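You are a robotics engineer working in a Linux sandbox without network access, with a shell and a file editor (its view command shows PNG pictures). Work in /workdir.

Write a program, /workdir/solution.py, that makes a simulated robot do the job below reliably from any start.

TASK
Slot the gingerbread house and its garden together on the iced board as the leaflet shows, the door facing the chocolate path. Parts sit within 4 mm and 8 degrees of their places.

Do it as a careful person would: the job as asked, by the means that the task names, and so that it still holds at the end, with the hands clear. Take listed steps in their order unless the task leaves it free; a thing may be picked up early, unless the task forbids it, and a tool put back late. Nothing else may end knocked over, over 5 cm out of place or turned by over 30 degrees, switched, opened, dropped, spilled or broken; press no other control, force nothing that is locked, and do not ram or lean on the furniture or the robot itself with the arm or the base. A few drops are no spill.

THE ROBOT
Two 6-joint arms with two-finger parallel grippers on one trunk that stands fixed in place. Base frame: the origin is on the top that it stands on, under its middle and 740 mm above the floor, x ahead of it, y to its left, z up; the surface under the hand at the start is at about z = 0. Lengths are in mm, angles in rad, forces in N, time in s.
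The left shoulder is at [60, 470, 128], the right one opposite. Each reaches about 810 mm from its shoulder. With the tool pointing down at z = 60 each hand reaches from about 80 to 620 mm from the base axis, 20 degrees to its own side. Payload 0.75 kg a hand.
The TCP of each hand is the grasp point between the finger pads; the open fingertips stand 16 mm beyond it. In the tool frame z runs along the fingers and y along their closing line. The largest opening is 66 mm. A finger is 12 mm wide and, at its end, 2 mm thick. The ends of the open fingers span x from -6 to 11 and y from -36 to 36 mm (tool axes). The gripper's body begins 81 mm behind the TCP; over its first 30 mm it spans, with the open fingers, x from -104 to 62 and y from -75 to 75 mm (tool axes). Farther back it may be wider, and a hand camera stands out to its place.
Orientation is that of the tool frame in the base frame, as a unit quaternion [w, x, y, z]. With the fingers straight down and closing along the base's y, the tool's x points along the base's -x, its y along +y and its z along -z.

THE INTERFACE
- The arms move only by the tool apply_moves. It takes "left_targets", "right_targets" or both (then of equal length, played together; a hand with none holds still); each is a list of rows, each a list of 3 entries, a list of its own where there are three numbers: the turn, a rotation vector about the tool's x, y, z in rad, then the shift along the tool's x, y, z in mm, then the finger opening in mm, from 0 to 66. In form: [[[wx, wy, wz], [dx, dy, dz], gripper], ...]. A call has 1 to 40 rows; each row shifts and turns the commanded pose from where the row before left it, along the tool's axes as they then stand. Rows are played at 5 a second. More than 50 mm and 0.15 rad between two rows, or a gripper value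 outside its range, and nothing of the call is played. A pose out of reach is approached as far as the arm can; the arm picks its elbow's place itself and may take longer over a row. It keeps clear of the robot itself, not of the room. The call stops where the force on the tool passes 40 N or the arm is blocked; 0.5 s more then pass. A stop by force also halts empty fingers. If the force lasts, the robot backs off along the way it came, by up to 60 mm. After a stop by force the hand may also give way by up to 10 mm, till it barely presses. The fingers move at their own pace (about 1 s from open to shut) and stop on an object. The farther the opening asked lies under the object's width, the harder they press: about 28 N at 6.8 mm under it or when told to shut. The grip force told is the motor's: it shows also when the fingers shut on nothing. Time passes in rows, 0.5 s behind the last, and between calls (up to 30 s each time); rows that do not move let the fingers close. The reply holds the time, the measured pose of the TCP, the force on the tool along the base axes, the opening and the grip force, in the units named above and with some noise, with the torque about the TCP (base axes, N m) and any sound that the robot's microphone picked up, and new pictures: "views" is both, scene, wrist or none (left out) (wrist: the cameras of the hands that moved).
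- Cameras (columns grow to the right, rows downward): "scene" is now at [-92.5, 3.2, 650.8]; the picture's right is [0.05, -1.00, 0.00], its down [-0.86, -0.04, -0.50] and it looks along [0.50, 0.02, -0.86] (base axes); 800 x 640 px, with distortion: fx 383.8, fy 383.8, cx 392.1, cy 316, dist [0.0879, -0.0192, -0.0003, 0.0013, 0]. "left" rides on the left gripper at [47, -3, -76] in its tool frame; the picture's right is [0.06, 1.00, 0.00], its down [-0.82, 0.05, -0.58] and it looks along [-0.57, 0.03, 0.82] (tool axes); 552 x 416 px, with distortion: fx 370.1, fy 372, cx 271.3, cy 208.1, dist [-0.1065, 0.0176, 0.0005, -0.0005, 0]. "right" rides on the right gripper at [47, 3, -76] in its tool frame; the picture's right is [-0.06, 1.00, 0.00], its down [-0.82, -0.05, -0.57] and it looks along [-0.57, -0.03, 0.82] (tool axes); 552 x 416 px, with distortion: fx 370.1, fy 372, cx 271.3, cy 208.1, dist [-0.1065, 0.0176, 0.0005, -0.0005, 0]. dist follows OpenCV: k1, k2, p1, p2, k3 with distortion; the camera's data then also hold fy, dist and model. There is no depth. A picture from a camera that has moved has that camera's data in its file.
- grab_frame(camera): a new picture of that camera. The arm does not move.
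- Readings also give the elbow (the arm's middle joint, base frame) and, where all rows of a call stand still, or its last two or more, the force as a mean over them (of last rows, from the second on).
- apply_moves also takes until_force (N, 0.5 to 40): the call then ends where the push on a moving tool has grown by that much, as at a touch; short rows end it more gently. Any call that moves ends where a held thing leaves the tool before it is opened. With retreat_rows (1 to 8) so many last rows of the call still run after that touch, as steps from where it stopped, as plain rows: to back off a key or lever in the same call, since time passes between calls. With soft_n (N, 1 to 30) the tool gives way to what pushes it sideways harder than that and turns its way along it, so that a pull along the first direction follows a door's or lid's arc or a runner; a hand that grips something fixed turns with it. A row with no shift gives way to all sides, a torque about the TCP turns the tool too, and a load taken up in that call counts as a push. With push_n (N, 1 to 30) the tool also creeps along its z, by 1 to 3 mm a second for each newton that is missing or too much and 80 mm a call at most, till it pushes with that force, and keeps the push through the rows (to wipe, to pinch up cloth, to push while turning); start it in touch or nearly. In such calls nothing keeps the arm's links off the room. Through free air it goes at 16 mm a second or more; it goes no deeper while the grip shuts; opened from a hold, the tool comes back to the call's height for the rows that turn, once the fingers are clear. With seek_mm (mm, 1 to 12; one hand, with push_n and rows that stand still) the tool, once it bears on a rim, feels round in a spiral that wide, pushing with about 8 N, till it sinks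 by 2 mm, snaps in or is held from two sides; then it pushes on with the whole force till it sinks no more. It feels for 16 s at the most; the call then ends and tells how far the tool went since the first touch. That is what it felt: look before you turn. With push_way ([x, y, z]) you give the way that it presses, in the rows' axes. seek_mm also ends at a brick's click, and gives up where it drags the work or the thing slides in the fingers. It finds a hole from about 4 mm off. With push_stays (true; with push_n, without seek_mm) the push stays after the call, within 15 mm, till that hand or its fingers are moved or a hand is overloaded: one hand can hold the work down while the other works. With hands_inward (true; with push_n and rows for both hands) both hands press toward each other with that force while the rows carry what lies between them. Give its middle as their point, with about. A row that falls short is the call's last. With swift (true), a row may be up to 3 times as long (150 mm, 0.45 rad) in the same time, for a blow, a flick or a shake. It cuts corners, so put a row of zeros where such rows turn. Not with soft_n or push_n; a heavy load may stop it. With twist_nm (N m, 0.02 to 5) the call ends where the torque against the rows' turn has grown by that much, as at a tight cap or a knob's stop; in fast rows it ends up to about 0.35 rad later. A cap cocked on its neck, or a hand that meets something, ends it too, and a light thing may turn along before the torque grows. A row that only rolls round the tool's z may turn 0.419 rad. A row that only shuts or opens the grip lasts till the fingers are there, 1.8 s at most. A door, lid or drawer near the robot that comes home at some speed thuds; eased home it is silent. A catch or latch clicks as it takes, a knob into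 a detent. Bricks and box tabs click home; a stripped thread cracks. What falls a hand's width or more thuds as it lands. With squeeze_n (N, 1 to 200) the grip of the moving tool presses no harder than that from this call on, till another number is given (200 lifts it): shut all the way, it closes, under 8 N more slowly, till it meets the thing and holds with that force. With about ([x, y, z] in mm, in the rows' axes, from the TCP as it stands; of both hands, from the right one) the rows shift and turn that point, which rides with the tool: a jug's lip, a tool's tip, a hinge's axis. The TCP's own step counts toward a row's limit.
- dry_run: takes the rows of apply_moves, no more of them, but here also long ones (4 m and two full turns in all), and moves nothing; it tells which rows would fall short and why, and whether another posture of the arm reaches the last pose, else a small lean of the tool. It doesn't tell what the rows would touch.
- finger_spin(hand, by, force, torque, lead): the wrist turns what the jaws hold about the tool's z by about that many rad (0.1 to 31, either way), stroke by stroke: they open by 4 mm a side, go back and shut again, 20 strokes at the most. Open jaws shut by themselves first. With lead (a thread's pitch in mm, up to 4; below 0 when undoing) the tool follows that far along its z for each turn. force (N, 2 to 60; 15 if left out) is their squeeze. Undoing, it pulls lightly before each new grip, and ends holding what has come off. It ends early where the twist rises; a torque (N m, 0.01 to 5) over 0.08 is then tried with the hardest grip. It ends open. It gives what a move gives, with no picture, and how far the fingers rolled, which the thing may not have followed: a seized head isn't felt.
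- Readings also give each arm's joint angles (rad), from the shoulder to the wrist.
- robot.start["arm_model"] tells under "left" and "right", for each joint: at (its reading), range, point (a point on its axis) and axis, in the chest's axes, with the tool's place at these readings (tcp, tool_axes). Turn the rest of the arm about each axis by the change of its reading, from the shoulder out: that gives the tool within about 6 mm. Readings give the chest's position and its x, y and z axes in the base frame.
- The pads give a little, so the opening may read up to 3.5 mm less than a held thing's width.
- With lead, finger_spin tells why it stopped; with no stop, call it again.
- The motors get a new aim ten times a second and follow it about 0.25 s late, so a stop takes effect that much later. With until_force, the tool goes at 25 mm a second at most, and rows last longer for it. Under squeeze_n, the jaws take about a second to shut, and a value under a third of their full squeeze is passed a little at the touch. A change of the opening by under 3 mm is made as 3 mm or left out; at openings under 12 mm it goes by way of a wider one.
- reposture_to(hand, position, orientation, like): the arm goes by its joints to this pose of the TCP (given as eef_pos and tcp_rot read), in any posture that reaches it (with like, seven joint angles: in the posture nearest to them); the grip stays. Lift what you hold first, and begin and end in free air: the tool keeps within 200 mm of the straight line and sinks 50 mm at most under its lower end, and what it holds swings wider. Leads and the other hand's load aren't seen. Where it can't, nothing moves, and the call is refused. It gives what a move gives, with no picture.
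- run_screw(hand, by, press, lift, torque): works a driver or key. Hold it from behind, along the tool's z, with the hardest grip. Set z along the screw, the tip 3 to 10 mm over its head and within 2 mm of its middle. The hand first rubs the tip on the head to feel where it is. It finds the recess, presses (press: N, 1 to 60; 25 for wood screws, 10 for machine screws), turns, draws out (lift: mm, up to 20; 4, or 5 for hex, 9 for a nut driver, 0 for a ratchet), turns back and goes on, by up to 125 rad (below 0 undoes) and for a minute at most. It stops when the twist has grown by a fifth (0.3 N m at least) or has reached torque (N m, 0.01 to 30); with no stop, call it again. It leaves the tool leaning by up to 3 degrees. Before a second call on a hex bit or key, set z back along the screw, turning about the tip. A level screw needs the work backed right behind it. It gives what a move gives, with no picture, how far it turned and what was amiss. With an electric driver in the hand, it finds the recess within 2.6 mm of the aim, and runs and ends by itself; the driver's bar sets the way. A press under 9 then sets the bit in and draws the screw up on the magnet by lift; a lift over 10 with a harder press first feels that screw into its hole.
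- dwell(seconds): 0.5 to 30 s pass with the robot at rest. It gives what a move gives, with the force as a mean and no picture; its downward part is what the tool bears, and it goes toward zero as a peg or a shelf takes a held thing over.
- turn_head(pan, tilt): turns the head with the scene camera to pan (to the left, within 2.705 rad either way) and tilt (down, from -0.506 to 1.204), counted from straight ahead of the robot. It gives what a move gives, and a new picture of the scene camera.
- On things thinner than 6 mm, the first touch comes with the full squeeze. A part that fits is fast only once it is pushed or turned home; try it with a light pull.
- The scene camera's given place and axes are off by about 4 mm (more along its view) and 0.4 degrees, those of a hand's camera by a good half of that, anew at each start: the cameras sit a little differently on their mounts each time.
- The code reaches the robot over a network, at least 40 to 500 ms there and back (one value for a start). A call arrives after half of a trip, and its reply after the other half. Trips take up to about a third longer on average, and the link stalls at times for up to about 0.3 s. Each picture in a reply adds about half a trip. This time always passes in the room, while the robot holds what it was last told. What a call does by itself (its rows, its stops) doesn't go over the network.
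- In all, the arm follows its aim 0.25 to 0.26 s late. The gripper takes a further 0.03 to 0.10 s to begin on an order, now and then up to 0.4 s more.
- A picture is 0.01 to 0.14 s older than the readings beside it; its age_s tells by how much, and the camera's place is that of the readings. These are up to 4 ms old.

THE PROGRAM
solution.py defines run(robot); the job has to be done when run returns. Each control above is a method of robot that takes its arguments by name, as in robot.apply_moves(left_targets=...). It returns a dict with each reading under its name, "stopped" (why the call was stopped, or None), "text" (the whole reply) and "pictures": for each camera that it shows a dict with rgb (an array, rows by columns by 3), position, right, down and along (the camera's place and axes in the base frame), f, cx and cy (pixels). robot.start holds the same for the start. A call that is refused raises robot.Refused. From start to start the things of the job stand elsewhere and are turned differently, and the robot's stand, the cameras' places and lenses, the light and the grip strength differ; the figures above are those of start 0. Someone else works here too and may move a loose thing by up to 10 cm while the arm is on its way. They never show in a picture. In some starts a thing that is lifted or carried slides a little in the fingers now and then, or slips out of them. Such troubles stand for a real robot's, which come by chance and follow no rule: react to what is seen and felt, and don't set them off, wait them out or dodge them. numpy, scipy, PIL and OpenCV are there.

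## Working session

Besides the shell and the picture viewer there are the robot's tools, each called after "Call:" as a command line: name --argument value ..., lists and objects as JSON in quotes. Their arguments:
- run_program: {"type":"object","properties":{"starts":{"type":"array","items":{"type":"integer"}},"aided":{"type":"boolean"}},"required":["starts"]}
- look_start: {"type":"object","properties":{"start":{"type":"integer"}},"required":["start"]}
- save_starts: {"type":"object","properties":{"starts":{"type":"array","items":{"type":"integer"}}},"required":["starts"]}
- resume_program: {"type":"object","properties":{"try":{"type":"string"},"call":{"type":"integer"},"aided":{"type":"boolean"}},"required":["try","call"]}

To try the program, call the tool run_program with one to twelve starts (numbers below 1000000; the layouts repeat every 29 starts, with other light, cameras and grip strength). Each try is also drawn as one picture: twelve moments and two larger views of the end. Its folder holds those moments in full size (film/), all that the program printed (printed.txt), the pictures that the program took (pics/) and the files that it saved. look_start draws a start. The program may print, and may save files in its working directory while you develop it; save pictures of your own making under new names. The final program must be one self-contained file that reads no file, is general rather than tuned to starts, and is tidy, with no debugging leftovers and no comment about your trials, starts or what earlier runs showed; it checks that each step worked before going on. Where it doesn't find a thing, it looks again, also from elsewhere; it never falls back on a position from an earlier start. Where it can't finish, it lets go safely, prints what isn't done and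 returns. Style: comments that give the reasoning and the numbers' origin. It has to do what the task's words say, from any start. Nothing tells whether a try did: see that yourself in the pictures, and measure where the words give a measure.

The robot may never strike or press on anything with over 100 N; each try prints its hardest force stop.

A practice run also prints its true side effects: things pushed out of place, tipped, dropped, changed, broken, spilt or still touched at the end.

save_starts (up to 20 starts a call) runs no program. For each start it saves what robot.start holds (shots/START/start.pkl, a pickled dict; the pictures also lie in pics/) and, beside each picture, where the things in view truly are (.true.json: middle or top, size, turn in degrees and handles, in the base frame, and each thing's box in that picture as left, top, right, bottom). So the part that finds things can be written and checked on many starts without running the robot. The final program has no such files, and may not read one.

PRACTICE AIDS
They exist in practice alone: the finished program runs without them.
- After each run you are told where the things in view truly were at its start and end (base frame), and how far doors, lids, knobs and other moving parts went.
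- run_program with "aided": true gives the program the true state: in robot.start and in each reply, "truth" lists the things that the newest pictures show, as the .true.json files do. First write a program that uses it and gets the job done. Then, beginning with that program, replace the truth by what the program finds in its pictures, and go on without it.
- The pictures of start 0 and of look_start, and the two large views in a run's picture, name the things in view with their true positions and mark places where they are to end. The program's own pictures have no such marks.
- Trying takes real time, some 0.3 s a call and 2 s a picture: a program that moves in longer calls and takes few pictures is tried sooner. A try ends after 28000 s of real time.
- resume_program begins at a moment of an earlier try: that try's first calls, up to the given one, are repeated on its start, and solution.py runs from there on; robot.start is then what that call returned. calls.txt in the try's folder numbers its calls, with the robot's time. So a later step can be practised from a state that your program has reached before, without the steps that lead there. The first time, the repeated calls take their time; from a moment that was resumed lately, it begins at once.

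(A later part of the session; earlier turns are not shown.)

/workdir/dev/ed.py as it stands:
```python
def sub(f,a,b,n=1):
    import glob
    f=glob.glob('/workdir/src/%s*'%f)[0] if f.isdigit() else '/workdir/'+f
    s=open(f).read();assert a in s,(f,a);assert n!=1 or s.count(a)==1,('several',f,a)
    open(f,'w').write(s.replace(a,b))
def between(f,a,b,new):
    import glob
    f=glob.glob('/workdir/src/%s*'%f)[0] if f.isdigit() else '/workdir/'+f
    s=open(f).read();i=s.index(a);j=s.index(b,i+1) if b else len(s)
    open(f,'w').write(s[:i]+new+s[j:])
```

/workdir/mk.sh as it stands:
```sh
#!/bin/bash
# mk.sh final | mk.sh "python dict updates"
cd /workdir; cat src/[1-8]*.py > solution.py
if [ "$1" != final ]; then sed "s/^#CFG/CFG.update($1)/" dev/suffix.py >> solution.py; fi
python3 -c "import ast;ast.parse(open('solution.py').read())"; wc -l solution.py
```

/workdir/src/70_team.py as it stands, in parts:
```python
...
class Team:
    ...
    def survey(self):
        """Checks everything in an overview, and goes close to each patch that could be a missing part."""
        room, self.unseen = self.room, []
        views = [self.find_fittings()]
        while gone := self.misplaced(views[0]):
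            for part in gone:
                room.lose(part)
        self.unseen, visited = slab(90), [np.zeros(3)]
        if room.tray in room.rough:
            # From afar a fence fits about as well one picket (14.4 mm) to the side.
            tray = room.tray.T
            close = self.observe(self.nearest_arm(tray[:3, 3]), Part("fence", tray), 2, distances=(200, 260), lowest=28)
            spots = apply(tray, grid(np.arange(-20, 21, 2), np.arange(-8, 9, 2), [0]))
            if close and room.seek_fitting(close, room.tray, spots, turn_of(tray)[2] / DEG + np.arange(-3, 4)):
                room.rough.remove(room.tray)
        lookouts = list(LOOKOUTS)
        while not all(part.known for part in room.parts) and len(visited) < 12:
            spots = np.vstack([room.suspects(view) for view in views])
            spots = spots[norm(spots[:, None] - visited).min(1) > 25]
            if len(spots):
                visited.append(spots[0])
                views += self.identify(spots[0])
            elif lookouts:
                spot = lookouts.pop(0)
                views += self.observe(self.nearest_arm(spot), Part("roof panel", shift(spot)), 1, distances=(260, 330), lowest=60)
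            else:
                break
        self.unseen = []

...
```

```bash
cd /workdir && cat tmp/f1a.txt tmp/f1b.txt
```

```text
0 [lol:R12t] [lol:R12t] wal:L1 wal:L2 win:L1 doo:L1 roo:R7tL2 roo:R2 chi:R2 tre:L1 tre:L6sR1 man:L1 sno:L2 lol:L4 lol:L7 fen:R6sL2 fen:R1 63s
1 [lol:R11t] wal:L1 wal:L2 win:L1 doo:L1 roo:R7tL2 roo:R2 chi:R2 tre:L1 tre:L6sR1 man:L1 sno:L2 lol:R2 lol:L4 fen:R6sL2 fen:R1 41s
2 [lol:??] wal:L1 wal:L2 win:L1 doo:L1 roo:R7tL2 roo:R2 chi:R1 tre:L1 tre:L6sR1 man:L1 sno:L2 lol:R9sL2 lol:?? fen:R6sL2 fen:R1 49s
3 wal:L1 wal:L2 doo:L1 win:L1 roo:R7tL2 roo:R2 chi:R2 tre:L1 tre:L2 sno:L1 man:L9tR1 lol:R3 lol:R2 fen:R9tL2 fen:R2 47s
4 [lol:R12t] wal:L1 wal:L2 win:L1 doo:L1 roo:R7tL2 roo:R2 chi:R1 tre:L1 tre:L6sR1 man:L1 sno:L2 lol:R2 lol:R6 fen:R6sL2 fen:R1 53s
5 [lol:R11t] wal:L1 wal:L2 win:L1 doo:L1 roo:R7tL2 roo:R2 chi:R1 tre:L1 tre:L6sR1 man:L1 sno:L1 lol:L4 lol:R9sR2 fen:R6sL2 fen:R1 82s
6 [lol:R12t] wal:L1 wal:L2 win:L1 doo:L1 roo:R7tL2 roo:R2 chi:R1 tre:L1 tre:L6sR1 man:L1 sno:L2 lol:R2 lol:R9sR2 fen:R6sL2 fen:R1 55s
7 [lol:??] wal:L1 wal:L1 win:L1 doo:L1 roo:R2 roo:R2 chi:R7tR2 tre:L1 tre:L1 sno:L6sR1 man:L1 lol:R2 lol:?? fen:R1 fen:R1 20s
8 wal:L1 wal:L1 win:L1 doo:L1 roo:R2 roo:R2 chi:R1 tre:L1 tre:L1 sno:L2 man:L1 lol:R2 lol:R5 fen:R1 fen:R2 28s
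9 [lol:??] wal:L1 wal:L2 win:L1 doo:L1 roo:R7tL2 roo:R2 chi:R3 tre:L1 tre:L6sR1 man:L1 sno:L1 lol:R9sL2 lol:?? fen:R6sL2 fen:R1 50s
10 [lol:R14t] wal:L2 wal:L4 win:L1 doo:L1 roo:R7tL2 roo:R2 chi:R2 tre:L1 tre:L6sR1 man:L1 sno:L2 lol:R2 lol:L9sL2 fen:L6 fen:R2 49s
11 [lol:??] wal:L1 wal:L2 win:L1 doo:L1 roo:R7tL2 roo:R2 chi:R2 tre:L1 tre:L6sR1 man:L1 sno:L2 lol:R9sL2 lol:?? fen:R6sL2 fen:R1 53s
12 [lol:R11t] wal:L1 wal:L2 win:L1 doo:L1 roo:R7tL2 roo:R2 chi:R2 tre:L1 tre:L6sR1 man:L1 sno:L2 lol:R2 lol:R4 fen:R6sL2 fen:R1 43s
13 wal:L1 wal:L2 win:L1 doo:L1 roo:R4 roo:R2 chi:R1 tre:L1 tre:L6sR1 man:L1 sno:L2 lol:R2 lol:R2 fen:R6sL2 fen:R1 25s
14 wal:L1 wal:L1 doo:L1 win:L1 roo:R2 roo:R2 chi:R1 tre:L4 tre:L1 man:L1 sno:L1 lol:R7sL2 lol:R2 fen:R10tL2 fen:R10tL2 73s

real	12m10.683s
user	12m4.867s
sys	0m0.408s
15 wal:L1 wal:L1 doo:L1 win:L1 roo:R2 roo:R2 chi:R8tR2 tre:L4 tre:L1 man:L1 sno:L1 lol:R12tL5 lol:R12tL5 fen:R9tL2 fen:R9tL2 91s
16 [lol:L12t] wal:L2 wal:L4 win:L1 doo:L1 roo:R7tL2 roo:R2 chi:R1 tre:L1 tre:L6sR1 man:L1 sno:L2 lol:L5 lol:R11sR2 fen:R6sL2 fen:R2 64s
17 [lol:R10t] wal:L1 wal:L2 win:L1 doo:L1 roo:R7tL2 roo:R2 chi:R2 tre:L1 tre:L6sR1 man:L1 sno:L2 lol:R2 lol:L4 fen:R6sL2 fen:R1 42s
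18 wal:L1 wal:L1 win:L1 doo:L1 roo:R2 roo:R3 chi:R1 tre:L1 tre:L1 sno:L2 man:L1 lol:R2 lol:R10sR2 fen:R1 fen:R2 50s
19 wal:L1 wal:L1 doo:L1 win:L1 roo:R2 roo:R2 chi:R1 tre:L4 tre:L1 man:L1 sno:L1 lol:R11tL4 lol:R12tL4 fen:R9tL2 fen:R9tL2 91s
20 [lol:L13t] [lol:R14t] wal:L2 wal:L4 win:L1 doo:L1 roo:R4 roo:R2 chi:R1 tre:L1 tre:L6sR1 man:L1 sno:L2 lol:L5 lol:L17tL10sR2 fen:R6sL2 fen:R2 68s
21 wal:L1 wal:L2 win:L1 doo:L1 roo:R7tL2 roo:R2 chi:R2 tre:L1 tre:L6sR1 man:L1 sno:L1 lol:R2 lol:R2 fen:R6sL2 fen:R1 29s
22 wal:L2 wal:L2 win:L1 doo:L1 roo:R4 roo:R2 chi:R1 tre:L1 tre:L6sR1 man:L1 sno:L2 lol:R9sL2 lol:R16tR9sR2 fen:L4 fen:R1 99s
23 wal:L1 wal:L2 win:L1 doo:L1 roo:R4 roo:R2 chi:R1 tre:L1 tre:L6sR1 man:L1 sno:L2 lol:R2 lol:R2 fen:R6sL2 fen:R1 25s
24 [lol:R11t] wal:L1 wal:L2 win:L1 doo:L1 roo:R7tL2 roo:R2 chi:R2 tre:L1 tre:L6sR1 man:L1 sno:L1 lol:R2 lol:L6 fen:R6sL2 fen:R1 42s
25 wal:L2 wal:L2 doo:L1 win:L1 roo:R5 roo:R2 chi:R2 tre:L1 tre:L2 sno:L1 man:L2 lol:R3 lol:R11sR2 fen:L4 fen:R2 47s
26 wal:L1 wal:L2 win:L1 doo:L1 roo:R7tL2 roo:R2 chi:R1 tre:L1 tre:L6sR1 man:L1 sno:L2 lol:R2 lol:R13tR5 fen:R6sL2 fen:R1 67s
27 [lol:R14t] wal:L1 wal:L1 win:L1 doo:L1 roo:R2 roo:R2 chi:L2 tre:L1 tre:L1 sno:L2 man:L1 lol:R2 lol:R4 fen:R1 fen:R2 28s
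28 wal:L1 wal:L2 doo:L1 win:L2 roo:R2 roo:R2 chi:R1 tre:L4 tre:L1 man:L1 sno:L1 lol:R12tL5 lol:R12tL5 fen:R7sL2 fen:R2 85s

real	13m50.420s
user	13m42.557s
sys	0m0.559s
```

```bash
cd /workdir && cat > tmp/e.py <<'EOF'
from ed import *
sub('70','len(visited) < 12','len(visited) < 16')
EOF
./py tmp/e.py; ./mk.sh "verbose=0,troubles=9"
```

```text
2531 solution.py
```

Call:
run_program --starts '[126,128,132,134,136,140,142,144]'

```text
start 126: the program ran to its end; ended at 2482 s after 1706 calls; force stops 0; side effects: none; picture: runs/091_start126/film.png
truly, at the start (base frame, mm): iced house board middle [303.0, 45.0, 13.0], turned -92.0 degrees; gingerbread side wall middle [260.0, 411.0, 54.0], turned -88.0 degrees; door gable middle [310.0, 412.0, 67.0], turned -88.0 degrees; gingerbread roof panel middle [223.0, -383.0, 32.0], turned 13.0 degrees; biscuit tree middle [363.0, 294.0, 56.0], turned -88.0 degrees; biscuit fence middle [340.0, -225.0, 33.0], turned -77.0 degrees; lollipop middle [269.0, -121.0, 5.0], turned 93.0 degrees; gingerbread side wall middle [210.0, 409.0, 54.0], turned -88.0 degrees; window gable middle [360.0, 414.0, 67.0], turned -88.0 degrees; gingerbread roof panel middle [340.0, -356.0, 32.0], turned 13.0 degrees; biscuit tree middle [313.0, 292.0, 56.0], turned -88.0 degrees; biscuit fence middle [291.0, -236.0, 33.0], turned -77.0 degrees; lollipop middle [244.0, -273.0, 45.0], turned -77.0 degrees; gingerbread chimney middle [386.0, -207.0, 23.0], turned 123.0 degrees; gingerbread man middle [263.0, 291.0, 54.0], turned -88.0 degrees; biscuit snowman middle [213.0, 289.0, 54.0], turned -88.0 degrees
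truly, at the end (base frame, mm): iced house board middle [303.0, 45.0, 13.0], turned -92.0 degrees; gingerbread side wall middle [340.0, 89.0, 60.0], turned 178.0 degrees; door gable middle [299.0, 46.0, 85.0], turned 88.0 degrees; gingerbread roof panel middle [336.0, -2.0, 127.0], turned -92.0 degrees; biscuit tree middle [360.0, -72.0, 62.0], turned -91.0 degrees; biscuit fence middle [207.0, 146.0, 39.0], turned -92.0 degrees; lollipop middle [227.0, 11.0, 51.0], turned 87.0 degrees; gingerbread side wall middle [337.0, 0.0, 60.0], turned 178.0 degrees; window gable middle [378.0, 43.0, 85.0], turned 88.0 degrees; gingerbread roof panel middle [340.0, 91.0, 127.0], turned 88.0 degrees; biscuit tree middle [367.0, 159.0, 62.0], turned 89.0 degrees; biscuit fence middle [201.0, -50.0, 39.0], turned -92.0 degrees; lollipop middle [229.0, 84.0, 51.0], turned 89.0 degrees; gingerbread chimney middle [336.0, 45.0, 165.0], turned 88.0 degrees; gingerbread man middle [261.0, 159.0, 60.0], turned -92.0 degrees; biscuit snowman middle [255.0, -65.0, 60.0], turned 89.0 degrees

start 128: the program ran to its end; ended at 2575 s after 1507 calls; force stops 0; side effects: none; picture: runs/091_start128/film.png
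truly, at the start (base frame, mm): iced house board middle [356.0, 29.0, 13.0], turned -90.0 degrees; gingerbread side wall middle [298.0, 386.0, 54.0], turned -86.0 degrees; door gable middle [348.0, 389.0, 67.0], turned -86.0 degrees; gingerbread roof panel middle [264.0, -323.0, 32.0], turned 0.0 degrees; biscuit tree middle [406.0, 273.0, 56.0], turned -86.0 degrees; biscuit fence middle [413.0, -194.0, 33.0], turned -90.0 degrees; lollipop middle [308.0, -166.0, 45.0], turned -90.0 degrees; gingerbread side wall middle [248.0, 382.0, 54.0], turned -86.0 degrees; window gable middle [398.0, 392.0, 67.0], turned -86.0 degrees; gingerbread roof panel middle [422.0, -320.0, 32.0], turned 176.0 degrees; biscuit tree middle [356.0, 269.0, 56.0], turned -86.0 degrees; biscuit fence middle [363.0, -194.0, 33.0], turned -90.0 degrees; lollipop middle [491.0, -146.0, 5.0], turned -20.0 degrees; gingerbread chimney middle [243.0, -193.0, 41.0], turned -90.0 degrees; gingerbread man middle [306.0, 266.0, 54.0], turned -86.0 degrees; biscuit snowman middle [256.0, 263.0, 54.0], turned -86.0 degrees
truly, at the end (base frame, mm): iced house board middle [356.0, 29.0, 13.0], turned -90.0 degrees; gingerbread side wall middle [391.0, -16.0, 60.0], turned -180.0 degrees; door gable middle [351.0, 30.0, 85.0], turned 90.0 degrees; gingerbread roof panel middle [391.0, -17.0, 127.0], turned -90.0 degrees; biscuit tree middle [415.0, 146.0, 62.0], turned -90.0 degrees; biscuit fence middle [257.0, -70.0, 39.0], turned 90.0 degrees; lollipop middle [281.0, 64.0, 51.0], turned 92.0 degrees; gingerbread side wall middle [390.0, 74.0, 60.0], turned -180.0 degrees; window gable middle [431.0, 30.0, 85.0], turned 91.0 degrees; gingerbread roof panel middle [391.0, 76.0, 127.0], turned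 90.0 degrees; biscuit tree middle [417.0, -87.0, 62.0], turned -90.0 degrees; biscuit fence middle [255.0, 127.0, 39.0], turned -90.0 degrees; lollipop middle [282.0, -8.0, 51.0], turned -86.0 degrees; gingerbread chimney middle [391.0, 30.0, 165.0], turned 90.0 degrees; gingerbread man middle [310.0, 141.0, 60.0], turned -90.0 degrees; biscuit snowman middle [312.0, -83.0, 60.0], turned 91.0 degrees

start 132: the program ran to its end; ended at 2594 s after 1671 calls; force stops 0; side effects: none; picture: runs/091_start132/film.png
truly, at the start (base frame, mm): iced house board middle [275.0, 35.0, 13.0], turned -90.0 degrees; gingerbread side wall middle [261.0, 400.0, 54.0], turned -89.0 degrees; door gable middle [311.0, 401.0, 67.0], turned -89.0 degrees; gingerbread roof panel middle [215.0, -325.0, 32.0], turned 0.0 degrees; biscuit tree middle [364.0, 283.0, 56.0], turned -89.0 degrees; biscuit fence middle [365.0, -197.0, 33.0], turned -90.0 degrees; lollipop middle [223.0, -116.0, 31.0], turned -43.0 degrees; gingerbread side wall middle [211.0, 399.0, 54.0], turned -89.0 degrees; window gable middle [361.0, 403.0, 67.0], turned -89.0 degrees; gingerbread roof panel middle [335.0, -325.0, 32.0], turned 0.0 degrees; biscuit tree middle [314.0, 281.0, 56.0], turned -89.0 degrees; biscuit fence middle [315.0, -197.0, 33.0], turned -90.0 degrees; lollipop middle [444.0, -346.0, 5.0], turned -58.0 degrees; gingerbread chimney middle [195.0, -195.0, 41.0], turned -90.0 degrees; gingerbread man middle [264.0, 280.0, 54.0], turned -89.0 degrees; biscuit snowman middle [214.0, 279.0, 54.0], turned -89.0 degrees
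truly, at the end (base frame, mm): iced house board middle [275.0, 35.0, 13.0], turned -90.0 degrees; gingerbread side wall middle [310.0, 80.0, 60.0], turned -180.0 degrees; door gable middle [270.0, 34.0, 85.0], turned 90.0 degrees; gingerbread roof panel middle [311.0, -12.0, 127.0], turned -90.0 degrees; biscuit tree middle [335.0, -81.0, 62.0], turned -90.0 degrees; biscuit fence middle [175.0, 134.0, 39.0], turned -90.0 degrees; lollipop middle [201.0, 68.0, 51.0], turned -87.0 degrees; gingerbread side wall middle [310.0, -10.0, 60.0], turned 180.0 degrees; window gable middle [350.0, 34.0, 85.0], turned 90.0 degrees; gingerbread roof panel middle [311.0, 81.0, 127.0], turned 90.0 degrees; biscuit tree middle [335.0, 151.0, 62.0], turned 90.0 degrees; biscuit fence middle [175.0, -63.0, 39.0], turned -90.0 degrees; lollipop middle [200.0, -1.0, 51.0], turned -94.0 degrees; gingerbread chimney middle [311.0, 34.0, 165.0], turned 90.0 degrees; gingerbread man middle [230.0, 147.0, 60.0], turned -89.0 degrees; biscuit snowman middle [230.0, -77.0, 60.0], turned 89.0 degrees

start 134: the program ran to its end; ended at 2781 s after 1420 calls; force stops 0; side effects: none; picture: runs/091_start134/film.png
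truly, at the start (base frame, mm): iced house board middle [260.0, 46.0, 13.0], turned -15.0 degrees; gingerbread side wall middle [308.0, 399.0, 54.0], turned -93.0 degrees; door gable middle [358.0, 396.0, 67.0], turned -93.0 degrees; gingerbread roof panel middle [265.0, -325.0, 32.0], turned 0.0 degrees; biscuit tree middle [402.0, 274.0, 56.0], turned -93.0 degrees; biscuit fence middle [415.0, -197.0, 33.0], turned -90.0 degrees; lollipop middle [310.0, -169.0, 45.0], turned -90.0 degrees; gingerbread side wall middle [258.0, 401.0, 54.0], turned -93.0 degrees; window gable middle [408.0, 394.0, 67.0], turned -93.0 degrees; gingerbread roof panel middle [385.0, -325.0, 32.0], turned 0.0 degrees; biscuit tree middle [352.0, 276.0, 56.0], turned -93.0 degrees; biscuit fence middle [365.0, -197.0, 33.0], turned -90.0 degrees; lollipop middle [461.0, -246.0, 5.0], turned 164.0 degrees; gingerbread chimney middle [245.0, -195.0, 41.0], turned -90.0 degrees; gingerbread man middle [302.0, 279.0, 54.0], turned -93.0 degrees; biscuit snowman middle [252.0, 281.0, 54.0], turned -93.0 degrees
truly, at the end (base frame, mm): iced house board middle [260.0, 46.0, 13.0], turned -15.0 degrees; gingerbread side wall middle [225.0, 92.0, 60.0], turned -105.0 degrees; door gable middle [258.0, 41.0, 85.0], turned 165.0 degrees; gingerbread roof panel middle [224.0, 92.0, 127.0], turned 165.0 degrees; biscuit tree middle [388.0, 73.0, 62.0], turned -15.0 degrees; biscuit fence middle [139.0, -25.0, 39.0], turned 165.0 degrees; lollipop middle [275.0, -36.0, 51.0], turned -18.0 degrees; gingerbread side wall middle [312.0, 68.0, 60.0], turned 75.0 degrees; window gable middle [279.0, 118.0, 85.0], turned 165.0 degrees; gingerbread roof panel middle [313.0, 68.0, 127.0], turned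 -15.0 degrees; biscuit tree middle [164.0, 134.0, 62.0], turned 167.0 degrees; biscuit fence middle [328.0, -76.0, 39.0], turned 165.0 degrees; lollipop middle [206.0, -17.0, 51.0], turned 166.0 degrees; gingerbread chimney middle [268.0, 80.0, 165.0], turned -15.0 degrees; gingerbread man middle [141.0, 32.0, 60.0], turned -15.0 degrees; biscuit snowman middle [357.0, -27.0, 60.0], turned 164.0 degrees

start 136: the program ran to its end; ended at 2925 s after 1804 calls; force stops 0; side effects: none; picture: runs/091_start136/film.png
truly, at the start (base frame, mm): iced house board middle [275.0, 35.0, 13.0], turned -90.0 degrees; gingerbread side wall middle [248.0, 399.0, 54.0], turned -86.0 degrees; door gable middle [298.0, 403.0, 67.0], turned -86.0 degrees; gingerbread roof panel middle [215.0, -325.0, 32.0], turned 0.0 degrees; biscuit tree middle [357.0, 287.0, 56.0], turned -86.0 degrees; biscuit fence middle [365.0, -197.0, 33.0], turned -90.0 degrees; lollipop middle [348.0, -112.0, 31.0], turned 152.0 degrees; gingerbread side wall middle [198.0, 396.0, 54.0], turned -86.0 degrees; window gable middle [348.0, 407.0, 67.0], turned -86.0 degrees; gingerbread roof panel middle [335.0, -325.0, 32.0], turned 0.0 degrees; biscuit tree middle [307.0, 283.0, 56.0], turned -86.0 degrees; biscuit fence middle [315.0, -197.0, 33.0], turned -90.0 degrees; lollipop middle [407.0, -154.0, 5.0], turned 38.0 degrees; gingerbread chimney middle [252.0, -199.0, 41.0], turned -119.0 degrees; gingerbread man middle [257.0, 280.0, 54.0], turned -86.0 degrees; biscuit snowman middle [207.0, 276.0, 54.0], turned -86.0 degrees
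truly, at the end (base frame, mm): iced house board middle [275.0, 35.0, 13.0], turned -90.0 degrees; gingerbread side wall middle [311.0, 80.0, 60.0], turned -180.0 degrees; door gable middle [271.0, 35.0, 85.0], turned 90.0 degrees; gingerbread roof panel middle [311.0, 81.0, 127.0], turned 90.0 degrees; biscuit tree middle [335.0, -81.0, 62.0], turned -90.0 degrees; biscuit fence middle [175.0, 133.0, 39.0], turned -90.0 degrees; lollipop middle [200.0, -1.0, 51.0], turned 87.0 degrees; gingerbread side wall middle [311.0, -10.0, 60.0], turned -180.0 degrees; window gable middle [351.0, 35.0, 85.0], turned 90.0 degrees; gingerbread roof panel middle [311.0, -12.0, 127.0], turned -90.0 degrees; biscuit tree middle [335.0, 151.0, 62.0], turned 90.0 degrees; biscuit fence middle [175.0, -63.0, 39.0], turned -90.0 degrees; lollipop middle [200.0, 71.0, 51.0], turned 89.0 degrees; gingerbread chimney middle [308.0, 35.0, 165.0], turned -90.0 degrees; gingerbread man middle [230.0, 147.0, 60.0], turned -90.0 degrees; biscuit snowman middle [230.0, -77.0, 60.0], turned -89.0 degrees

start 140: the program ran to its end; ended at 2645 s after 1768 calls; force stops 0; side effects: none; picture: runs/091_start140/film.png
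truly, at the start (base frame, mm): iced house board middle [330.0, 44.0, 13.0], turned -93.0 degrees; gingerbread side wall middle [315.0, 394.0, 54.0], turned -94.0 degrees; door gable middle [365.0, 391.0, 67.0], turned -94.0 degrees; gingerbread roof panel middle [264.0, -356.0, 32.0], turned 7.0 degrees; biscuit tree middle [407.0, 268.0, 56.0], turned -94.0 degrees; biscuit fence middle [398.0, -211.0, 33.0], turned -83.0 degrees; lollipop middle [277.0, -165.0, 10.0], turned 16.0 degrees; gingerbread side wall middle [265.0, 397.0, 54.0], turned -94.0 degrees; window gable middle [415.0, 387.0, 67.0], turned -94.0 degrees; gingerbread roof panel middle [401.0, -362.0, 32.0], turned 168.0 degrees; biscuit tree middle [357.0, 271.0, 56.0], turned -94.0 degrees; biscuit fence middle [349.0, -217.0, 33.0], turned -83.0 degrees; lollipop middle [297.0, -248.0, 45.0], turned -83.0 degrees; gingerbread chimney middle [258.0, -248.0, 41.0], turned -121.0 degrees; gingerbread man middle [307.0, 274.0, 54.0], turned -94.0 degrees; biscuit snowman middle [257.0, 277.0, 54.0], turned -94.0 degrees
truly, at the end (base frame, mm): iced house board middle [330.0, 44.0, 13.0], turned -93.0 degrees; gingerbread side wall middle [363.0, -3.0, 60.0], turned 177.0 degrees; door gable middle [325.0, 44.0, 85.0], turned 88.0 degrees; gingerbread roof panel middle [364.0, -4.0, 127.0], turned -92.0 degrees; biscuit tree middle [396.0, 157.0, 62.0], turned -93.0 degrees; biscuit fence middle [236.0, 148.0, 39.0], turned -93.0 degrees; lollipop middle [253.0, 13.0, 51.0], turned 85.0 degrees; gingerbread side wall middle [367.0, 87.0, 60.0], turned 177.0 degrees; window gable middle [405.0, 41.0, 85.0], turned -92.0 degrees; gingerbread roof panel middle [366.0, 89.0, 127.0], turned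 88.0 degrees; biscuit tree middle [384.0, -74.0, 62.0], turned -93.0 degrees; biscuit fence middle [225.0, -49.0, 39.0], turned -93.0 degrees; lollipop middle [257.0, 84.0, 51.0], turned 88.0 degrees; gingerbread chimney middle [365.0, 42.0, 165.0], turned -92.0 degrees; gingerbread man middle [291.0, 158.0, 60.0], turned -93.0 degrees; biscuit snowman middle [279.0, -65.0, 60.0], turned 88.0 degrees

start 142: the program ran to its end; ended at 2638 s after 1689 calls; force stops 0; side effects: none; picture: runs/091_start142/film.png
truly, at the start (base frame, mm): iced house board middle [333.0, 41.0, 13.0], turned -89.0 degrees; gingerbread side wall middle [308.0, 393.0, 54.0], turned -78.0 degrees; door gable middle [357.0, 403.0, 67.0], turned -78.0 degrees; gingerbread roof panel middle [265.0, -325.0, 32.0], turned 0.0 degrees; biscuit tree middle [431.0, 297.0, 56.0], turned -78.0 degrees; biscuit fence middle [415.0, -197.0, 33.0], turned -90.0 degrees; lollipop middle [472.0, -170.0, 5.0], turned -38.0 degrees; gingerbread side wall middle [260.0, 383.0, 54.0], turned -78.0 degrees; window gable middle [406.0, 414.0, 67.0], turned -78.0 degrees; gingerbread roof panel middle [407.0, -304.0, 32.0], turned 99.0 degrees; biscuit tree middle [382.0, 286.0, 56.0], turned -78.0 degrees; biscuit fence middle [365.0, -197.0, 33.0], turned -90.0 degrees; lollipop middle [310.0, -222.0, 45.0], turned -90.0 degrees; gingerbread chimney middle [245.0, -195.0, 41.0], turned -90.0 degrees; gingerbread man middle [334.0, 276.0, 54.0], turned -78.0 degrees; biscuit snowman middle [285.0, 265.0, 54.0], turned -78.0 degrees
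truly, at the end (base frame, mm): iced house board middle [333.0, 41.0, 13.0], turned -89.0 degrees; gingerbread side wall middle [370.0, -3.0, 60.0], turned -178.0 degrees; door gable middle [329.0, 40.0, 85.0], turned 92.0 degrees; gingerbread roof panel middle [367.0, 88.0, 127.0], turned 92.0 degrees; biscuit tree middle [391.0, 158.0, 62.0], turned -89.0 degrees; biscuit fence middle [231.0, 137.0, 39.0], turned -89.0 degrees; lollipop middle [259.0, 4.0, 51.0], turned -86.0 degrees; gingerbread side wall middle [367.0, 87.0, 60.0], turned -178.0 degrees; window gable middle [408.0, 43.0, 85.0], turned -88.0 degrees; gingerbread roof panel middle [370.0, -4.0, 127.0], turned -88.0 degrees; biscuit tree middle [396.0, -73.0, 62.0], turned -88.0 degrees; biscuit fence middle [236.0, -59.0, 39.0], turned -89.0 degrees; lollipop middle [258.0, 75.0, 51.0], turned 92.0 degrees; gingerbread chimney middle [368.0, 42.0, 165.0], turned 92.0 degrees; gingerbread man middle [286.0, 152.0, 60.0], turned -90.0 degrees; biscuit snowman middle [291.0, -72.0, 60.0], turned -89.0 degrees

start 144: the program ran to its end; ended at 2695 s after 1705 calls; force stops 0; side effects: gb fence broken; picture: runs/091_start144/film.png
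truly, at the start (base frame, mm): iced house board middle [323.0, 21.0, 13.0], turned -177.0 degrees; gingerbread side wall middle [334.0, 407.0, 54.0], turned -93.0 degrees; door gable middle [384.0, 404.0, 67.0], turned -93.0 degrees; gingerbread roof panel middle [264.0, -373.0, 32.0], turned 2.0 degrees; biscuit tree middle [428.0, 282.0, 56.0], turned -93.0 degrees; biscuit fence middle [408.0, -239.0, 33.0], turned -88.0 degrees; lollipop middle [464.0, -182.0, 5.0], turned 23.0 degrees; gingerbread side wall middle [284.0, 410.0, 54.0], turned -93.0 degrees; window gable middle [434.0, 402.0, 67.0], turned -93.0 degrees; gingerbread roof panel middle [384.0, -368.0, 32.0], turned 2.0 degrees; biscuit tree middle [378.0, 284.0, 56.0], turned -93.0 degrees; biscuit fence middle [358.0, -241.0, 33.0], turned -88.0 degrees; lollipop middle [471.0, -240.0, 7.0], turned 143.0 degrees; gingerbread chimney middle [218.0, -224.0, 41.0], turned 18.0 degrees; gingerbread man middle [328.0, 287.0, 54.0], turned -93.0 degrees; biscuit snowman middle [278.0, 290.0, 54.0], turned -93.0 degrees
truly, at the end (base frame, mm): iced house board middle [323.0, 21.0, 13.0], turned -177.0 degrees; gingerbread side wall middle [279.0, -17.0, 60.0], turned -88.0 degrees; door gable middle [322.0, 25.0, 85.0], turned -178.0 degrees; gingerbread roof panel middle [277.0, -18.0, 127.0], turned -178.0 degrees; biscuit tree middle [441.0, -34.0, 62.0], turned 3.0 degrees; biscuit fence middle [416.0, 125.0, 39.0], turned 2.0 degrees; lollipop middle [356.0, 97.0, 51.0], turned 4.0 degrees; window gable middle [325.0, -55.0, 85.0], turned -178.0 degrees; gingerbread roof panel middle [370.0, -14.0, 127.0], turned 2.0 degrees; biscuit tree middle [209.0, -44.0, 62.0], turned 3.0 degrees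; biscuit fence middle [-14650.0, 10049.0, -60715.0], turned -177.0 degrees; lollipop middle [280.0, 96.0, 51.0], turned 3.0 degrees; gingerbread chimney middle [324.0, -17.0, 165.0], turned -178.0 degrees; gingerbread man middle [432.0, 70.0, 60.0], turned 3.0 degrees; biscuit snowman middle [209.0, 61.0, 60.0], turned 3.0 degrees; wall rack middle [357.0, 363.0, 9.0], turned -93.0 degrees
```

```bash
cd /workdir; W=330 N=16 P='Trying|!!|HARD|LOSE|LAY|DRAG|END|Error|File|Giving' ./sm 091; grep -h GRASP runs/091*/printed.txt | awk '{print $6,$8,$10,$12}' | sort | awk '{printf "%s; ",$0}' | cut -c1-4500
```

```text
== runs/091_start126
END wall 1.1 0.5; END wall 1.4 0.9; END door gable 0.8 0.9; END window gable 0.7 0.6; END roof panel 0.6 0.4; END roof panel 0.6 0.5; END chimney 1.6 0.4; END tree 0.7 0.7; END tree 1.1 1.2; END man 0.5 0.1; END snowman 1.0 0.5; END lollipop 1.4 1.0; END lollipop 0.6 1.1; END fence 0.8 0.5; END fence 0.9 0.4; TypeError("'NoneTyp
== runs/091_start128
END wall 1.1 0.7; END wall 0.5 0.3; END door gable 1.0 0.8; END window gable 0.4 0.6; END roof panel 0.8 0.5; END roof panel 0.4 0.5; END chimney 0.3 0.5; END tree 0.9 1.0; END tree 0.9 1.0; END man 0.5 0.6; END snowman 0.8 0.4; END lollipop 0.4 2.2; END lollipop 0.9 4.1; END fence 0.6 0.4; END fence 0.4 0.6; TypeError("'NoneTyp
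== runs/091_start132
END wall 0.3 0.4; END wall 1.1 0.1; END door gable 0.7 1.1; END window gable 1.0 0.5; END roof panel 2.4 0.1; END roof panel 1.3 0.4; END chimney 1.2 0.8; END tree 0.8 0.4; END tree 1.4 1.5; END man 0.3 0.8; END snowman 0.8 1.3; END lollipop 2.9 6.4; END lollipop 1.9 4.8; END fence 0.9 0.8; END fence 1.2 0.8; TypeError("'NoneTyp
== runs/091_start134
1065 2048 1181s   LOSE lollipop
Trying again: the lollipop is not where it was.
END wall 1.0 1.0; END wall 1.0 0.6; END door gable 1.2 0.9; END window gable 1.4 0.8; END roof panel 0.9 0.3; END roof panel 1.0 0.7; END chimney 1.1 1.2; END tree 0.5 1.9; END tree 0.3 0.4; END man 0.9 0.8; END snowman 1.5 0.5; END lollipop 1.3 1.6; END lollipop 0.7 4.4; END fence 0.5 0.9; END fence 0.5 0.4; TypeError("'NoneTyp
== runs/091_start136
Trying again: the fingers missed the lollipop.
Trying again: the left arm finds no clear way.
END wall 0.6 1.1; END wall 1.1 0.5; END door gable 2.2 0.7; END window gable 1.4 0.9; END roof panel 1.2 0.4; END roof panel 1.6 0.2; END chimney 1.6 1.0; END tree 1.0 1.2; END tree 0.8 1.0; END man 0.4 0.1; END snowman 0.8 1.1; END lollipop 1.3 1.7; END lollipop 0.2 2.8; END fence 0.7 1.0; END fence 0.5 0.4; TypeError("'NoneTyp
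== runs/091_start140
END wall 1.3 0.6; END wall 0.6 0.2; END door gable 1.0 1.2; END window gable 0.7 1.2; END roof panel 1.8 0.6; END roof panel 0.7 0.7; END chimney 0.9 0.8; END tree 1.2 0.8; END tree 0.9 0.8; END man 0.6 0.5; END snowman 0.6 0.6; END lollipop 3.4 2.7; END lollipop 0.4 1.6; END fence 0.8 0.4; END fence 0.5 0.7; TypeError("'NoneTyp
== runs/091_start142
END wall 1.4 0.5; END wall 0.8 0.7; END door gable 1.9 1.3; END window gable 1.1 1.3; END roof panel 1.3 0.9; END roof panel 0.5 0.6; END chimney 0.4 1.6; END tree 0.8 0.9; END tree 1.0 0.8; END man 0.5 1.0; END snowman 1.0 0.8; END lollipop 0.6 1.1; END lollipop 1.0 3.0; END fence 0.5 0.6; END fence 0.6 0.5; TypeError("'NoneTyp
== runs/091_start144
 462  731  511s   LOSE roof panel
Trying again: the roof panel is not where it was.
1535 2302 1539s    HARD right 0.0 25.7
1535 2302 1539s    !! right stopped in row 1 (right hand): the held thing left the tool; the commanded pose is now the measured one ['heard: crash'] [3.1, 18.0, 1.5]
1536 2303 1540s     !! right stopped (right hand): the held thing left the tool; the commanded pose is now the measured one [] [-1.1, -14.3, -2.3]
Trying again: the right arm stopped: stopped in row 1 (right hand): the held thing left the tool; the commanded pose is now the measured one.
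1541 2308 1542s   LOSE fence
Trying again: no fence can be brought to its place.
Trying again: no fence can be brought to its place.
Trying again: no fence can be brought to its place.
Trying again: no fence can be brought to its place.
Trying again: no fence can be brought to its place.
Trying again: no fence can be brought to its place.
Trying again: no fence can be brought to its place.
END wall 1.7 0.4; END wall 0.8 0.5; END door gable 1.6 1.0; END window gable 1.5 0.9; END roof panel 2.0 0.7; END roof panel 1.1 0.3; END chimney 2.9 0.6; END tree 0.6 0.2; END tree 0.6 1.0; END man 0.6 0.4; END snowman 0.7 1.0; END lollipop 0.7 0.5; END lollipop 3.9 7.2; END fence 1.7 2.4; END fence None; TypeError("'NoneType' 
w20.0 3: 35.8 18.5/8; w20.0 3: 36.0 19.0/5; w20.0 3: 36.1 18.7/7; w20.0 3: 36.1 18.7/7; w20.0 3: 36.2 18.7/6; w20.0 3: 36.3 18.7/6; w20.0 3: 36.4 18.7/6; w20.0 3: 36.7 18.7/6; w20.0 3: 36.7 18.7/6; w20.0 3: 36.7 19.0/6; w20.0 3: 36.9 18.7/8; w20.0 3: 37.4 18.7/6; w20.0 3: 37.4 18.7/7; w20.0 3: 37.4 18.7/7; w20.0 3: 37.4 19.0/5; w20.0 3: 38.4 18.7/6; w20.0 3: 38.4 18.7/7; w20.0 3: 38.7 18.7/6; w20.0 3: 38.7 18.7/7; w20.0 3: 38.7 18.7/7; w20.0 3: 38.7 18.7/8; w28.0 3: 36.7 26.8/5; w28.0 3: 44.9 26.5/6; w28.0 3: 44.9 26.9/6; w28.6 3: 44.8 29.2/7; w30.0 3: 36.2 27.9/5; w30.0 3: 37.0 28.4/5; w30.0 3: 43.2 28.2/7; w30.0 3: 44.5 28.2/6; w30.0 3: 45.6 28.1/6; w30.0 3: 46.5 28.1/7; w30.0 3: 46.6 28.2/6; w30.0 3: 46.9 28.2/5; w30.0 3: 46.9 28.2/6; w30.0 3: 47.2 28.1/6; w30.0 3: 47.2 28.3/6; w30.0 3: 47.3 27.9/7; w30.0 3: 47.3 28.2/6; w30.0 3: 47.3 28.2/6; w30.0 3: 48.0 27.7/8; w30.0 3: 48.4 27.5/5; w38.0 3: 53.9 36.1/7; w38.0 3: 54.5 36.0/7; w38.0 3: 54.7 36.0/6; w38.0 3: 54.7 36.4/5; w38.0 3: 54.8 36.3/5; w38.0 3: 54.9 35.9/7; w6.5 13: 7.7 5.5/9; w6.5 13: 8.2 5.9/8; w6.5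 25: 8.2 5.8/7; w6.5 25: 8.2 5.8/8; w6.5 31: 8.3 5.8/8; w6.5 49: 8.2 0.0/26; w6.5 61: 7.9 5.8/8; w6.5 7: 7.8 5.4/10; w6.5 7: 7.9 5.7/8; w8.0 13: 9.2 7.0/14; w8.0 13: 9.2 7.1/16; w8.0 13: 9.2 7.5/17; w8.0 13: 9.4 7.2/15; w8.0 13: 9.4 7.4/12; w8.0 13: 9.5 7.1/13; w8.0 13: 9.5 7.5/10; w8.0 13: 9.6 7.5/10; w8.0 13: 9.7 7.0/12; w8.0 13: 9.7 7.7/16; w8.0 13: 9.8 7.4/9; w8.0 19: 9.2 7.1/10; w8.0 19: 9.2 7.5/10; w8.0 19: 9.2 7.5/16; w8.0 19: 9.2 7.7/17; w8.0 19: 9.5 6.8/12; w8.0 19: 9.5 7.1/12; w8.0 19: 9.5 7.5/9; w8.0 19: 9.6 7.3/10; w8.0 19: 9.7 7.4/13; w8.0 19: 9.8 7.8/10; w8.0 25: 9.2 6.8/16; w8.0 25: 9.2 7.3/16; w8.0 25: 9.2 7.5/16; w8.0 25: 9.4 7.4/11; w8.0 25: 9.4 7.4/11; w8.0 25: 9.5 7.1/11; w8.0 25: 9.5 7.1/12; w8.0 25: 9.5 7.5/14; w8.0 25: 9.5 7.5/9; w8.0 25: 9.5 7.8/10; w8.0 25: 9.6 7.3/10; w8.0 25: 9.7 7.0/12; w8.0 25: 9.8 7.0/9; w8.0 31: 9.2 6.8/12; w8.0 31: 9.2 7.1/10; w8.0 31: 9.2 7.1/16; w8.0 31: 9.2 7.1/9; w8.0 31: 9.5 7.4/14; w8.0 31: 9.5 7.5/10; w8.0 31: 9.5 7.5/9; w8.0 31: 9.6 7.3/10; w8.0 31: 9.8 7.4/10; w8.0 37: 9.2 7.0/16; w8.0 37: 9.6 7.8/12; w8.0 43: 9.2 7.3/15; w8.0 43: 9.2 7.5/10; w8.0 43: 9.5 7.1/15; w8.0 43: 9.5 7.3/14; w8.0 43: 9.6 7.3/10; w8.0 49: 9.2 7.3/16; w8.0 49: 9.4 7.0/11; w8.0 49: 9.4 7.4/11; w8.0 49: 9.5 7.1/12; w8.0 49: 9.6 7.0/10; w8.0 49: 9.6 7.3/10; w8.0 49: 9.7 7.3/13; w8.0 55: 9.2 6.8/16; w8.0 61: 9.7 7.3/13; w8.0 73: 9.6 7.3/9; w8.0 7: 9.2 6.7/14; w8.0 7: 9.2 7.0/14; w8.0 7: 9.2 7.1/13; w8.0 7: 9.2 7.1/13; w8.0 7: 9.2 7.1/14; w8.0 7: 9.2 7.1/15; w8.0 7: 9.2 7.2/16; w8.0 7: 9.2 7.2/16; w8.0 7: 9.2 7.5/10; w8.0 7: 9.2 7.5/13; w8.0 7: 9.2 7.5/15; w8.0 7: 9.2 7.5/16; w8.0 7: 9.4 7.4/10; w8.0 7: 9.4 7.4/11; w8.0 7: 9.4 7.6/16; w8.0 7: 9.5 6.8/12; w8.0 7: 9.5 7.1/11; w8.0 7: 9.5 7.1/13; w8.0 7: 9.5 7.1/14; w8.0 7: 9.5 7.3/14; w8.0 7: 9.5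 7.3/14; w8.0 7: 9.5 7.5/11; w8.0 7: 9.5 7.5/14; w8.0 7: 9.5 7.6/15; w8.0 7: 9.6 7.3/10; w8.0 7: 9.6 7.3/11; w8.0 7: 9.7 6.8/12; w8.0 7: 9.7 7.0/12; w8.0 7: 9.7 7.3/13; w8.0 7: 9.8 7.0/8; w8.0 7: 9.8 7.0/9; w9.0 13: 10.8 7.9/9; w9.0 19: 10.5 8.2/9; w9.0 25: 10.4 8.1/8; w9.0 7: 10.4 8.1/8; w9.0 7: 10.5 8.2/7; 
```

```bash
cd /workdir && grep -n -B22 -A4 "HARD" runs/091_start144/printed.txt | cut -c1-220; cat dev/c1.py; cat dev/c2.py
```

```text
301-1429 2164 1432s    pin fence True  moved [-0.1  0.2  0.2] [ 0.9 -0.6  0.6] 
302-1429 2164 1432s   measured 0.95/32 0.91/70 board 0.87/11 1.00/33 off goal [0.6 0.1 0.5] [-0.3 -0.9  0.3] miss 0.8 1.0 cams 1.2 0.3
303-1432 2168 1438s   open left from 7.4/12 to 25.4/0
304-1443 2176 1442s    pin fence True  moved [-0.1 -0.5  0. ] [ 0.5  0.9 -0.1] 
305-1443 2176 1442s   measured 0.97/34 0.95/96 board 0.99/22 0.99/33 off goal [ 0.2  0.2 -0. ] [-0.3 -0.   0.1] miss 0.4 0.3 cams 1.0 0.7
306-1444 2178 1444s  overview wal 0.10/47 roo 0.24/36
307-1444 2178 1444s  route fence right 2.5 [ 0.  0. 33.] w8 z[-0.5  0.  -0.9] b42  1s
308-1444 2178 1444s  TAKE right fence [ 0.  0. 33.] w8 z[-0.5  0.  -0.9] b42
309-1449 2192 1450s   pin fence True 0.97/29 moved [-0.   1.   0.3] [0.4 0.  0.1] 
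310-1467 2210 1457s   GRASP right w8.0 in 7: from 9.2 to 7.2/16
311-1475 2216 1461s  INSERT right fence [  98. -100.   14.]
312-1486 2246 1480s    pin fence True  moved [-0.1  0.3  1. ] [-1.2  1.  -0.4] 
313-1486 2246 1480s   measured 0.77/33 0.92/101 0.85/102 board 0.82/16 0.98/127 0.97/73 off goal [-3.  -2.  23.5] [-1.6  1.6 -0.2] miss 23.8 2.3 cams 1.4 0.6 0.7
314-1486 2246 1480s   corner first 8.0
315-1505 2268 1502s    pin fence True  moved [-0.1  0.6  0.1] [ 0.5  0.6 -0.2] 
316-1505 2268 1503s   measured 0.89/32 0.84/84 board 0.70/16 0.97/88 off goal [-0.6  0.3  2.5] [ 0.6  0.9 -0. ] miss 2.6 1.1 cams 2.6 1.1
317-1509 2273 1510s    pin fence True  moved [0.1 0.3 0.6] [-0.2 -0.3 -0.5] 
318-1509 2273 1510s   measured 0.89/33 0.82/83 board 0.97/17 0.98/91 off goal [-0.8  0.2  3. ] [ 0.7  0.5 -0. ] miss 3.1 0.8 cams 1.4 1.1
319-1514 2278 1513s   slide right 21 in 5, short 9.9, aside 1.7 f [-2.6, -23.1, -3.2]
320-1519 2288 1524s    pin fence True  moved [0.7 0.7 0.5] [ 0.5 -0.6  0.3] 
321-1519 2288 1524s   measured 0.91/32 0.70/98 0.85/91 board 0.92/30 0.98/92 0.96/77 off goal [-1.4 -1.1 11.3] [ 0.5  0.6 -0.3] miss 11.5 0.8 cams 1.0 1.0 1.2
322-1519 2288 1524s   corner first 8.0
323:1535 2302 1539s    HARD right 0.0 25.7
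324-1535 2302 1539s    !! right stopped in row 1 (right hand): the held thing left the tool; the commanded pose is now the measured one ['heard: crash'] [3.1, 18.0, 1.5]
325-1536 2303 1540s     !! right stopped (right hand): the held thing left the tool; the commanded pose is now the measured one [] [-1.1, -14.3, -2.3]
326-1540 2306 1541s   slide right 33 in 4, short 25.9, aside 0.9 f [-4.7, -23.8, -1.8]
327-Trying again: the right arm stopped: stopped in row 1 (right hand): the held thing left the tool; the commanded pose is now the measured one.
from lib import *
np.set_printoptions(precision=1)
d=sorted(glob.glob('runs/'+sys.argv[1]+'*'))[-1];C=pickle.load(open(d+'/calls.pkl','rb'))
def aim_of(i): return next((c[5] for c in C[i+1:] if c[1]==C[i][1]),C[i][5])
for r in sys.argv[2:]:
    a,b=map(int,r.split('-'));last=None
    for i,(n,side,name,q,m,aim,gap,f,sq) in enumerate(C):
        if a<=n<=b:
            T=forward(side,q);aim=aim_of(i);tau=jacobian(side,q)[:3].T@f/1000
            if last is None or last[0]!=side: print(n,side,'q',(q*100).round(),T[:3,3],'lead',(1000*(aim-m)).round());T0=T
            else: print(n,'dpos',apply(T,70*Z)-apply(T0,70*Z),'dq',(1000*(m-last[1])).round(),'lead',(1000*(aim-m)).round(),'f',f)
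            last=side,m,aim
from lib import *
np.set_printoptions(precision=1)
d=sorted(glob.glob('runs/'+sys.argv[1]+'*'))[-1];C=pickle.load(open(d+'/calls.pkl','rb'))
for r in sys.argv[2:]:
    a,b=map(int,r.split('-'));f=sorted(glob.glob(d+'/dbg/%04d_*pin*.pkl'%a))[-1];S=pickle.load(open(f,'rb'));s=S['state']
    room=Room();room.board.T=s['fit'][0][0];i=S['part'];local,owner=s['parts'][i][:2];side=('left','right')[owner-5];name=room.parts[i].name
    T=forward(side,s['arms'][owner-5]['q'])@local
    place=min((p for p in room.places if p.name==name),key=lambda p:norm((room.board.T@p.T)[:3,3]-T[:3,3]));G=room.board.T@place.T
    print(name,side,'slot x axis',G[:3,0])
    for n,sd,_,q,m,aim,gap,f,*sq in C:
        if a<=n<=b and sd==side:
            E=min((inverse(G)@forward(side,q)@local@t for t in room.parts[i].kind.turns),key=lambda e:norm(turn_of(e)))
            print(n,apply(E,place.point)-place.point,turn_of(E)/DEG,f)
```

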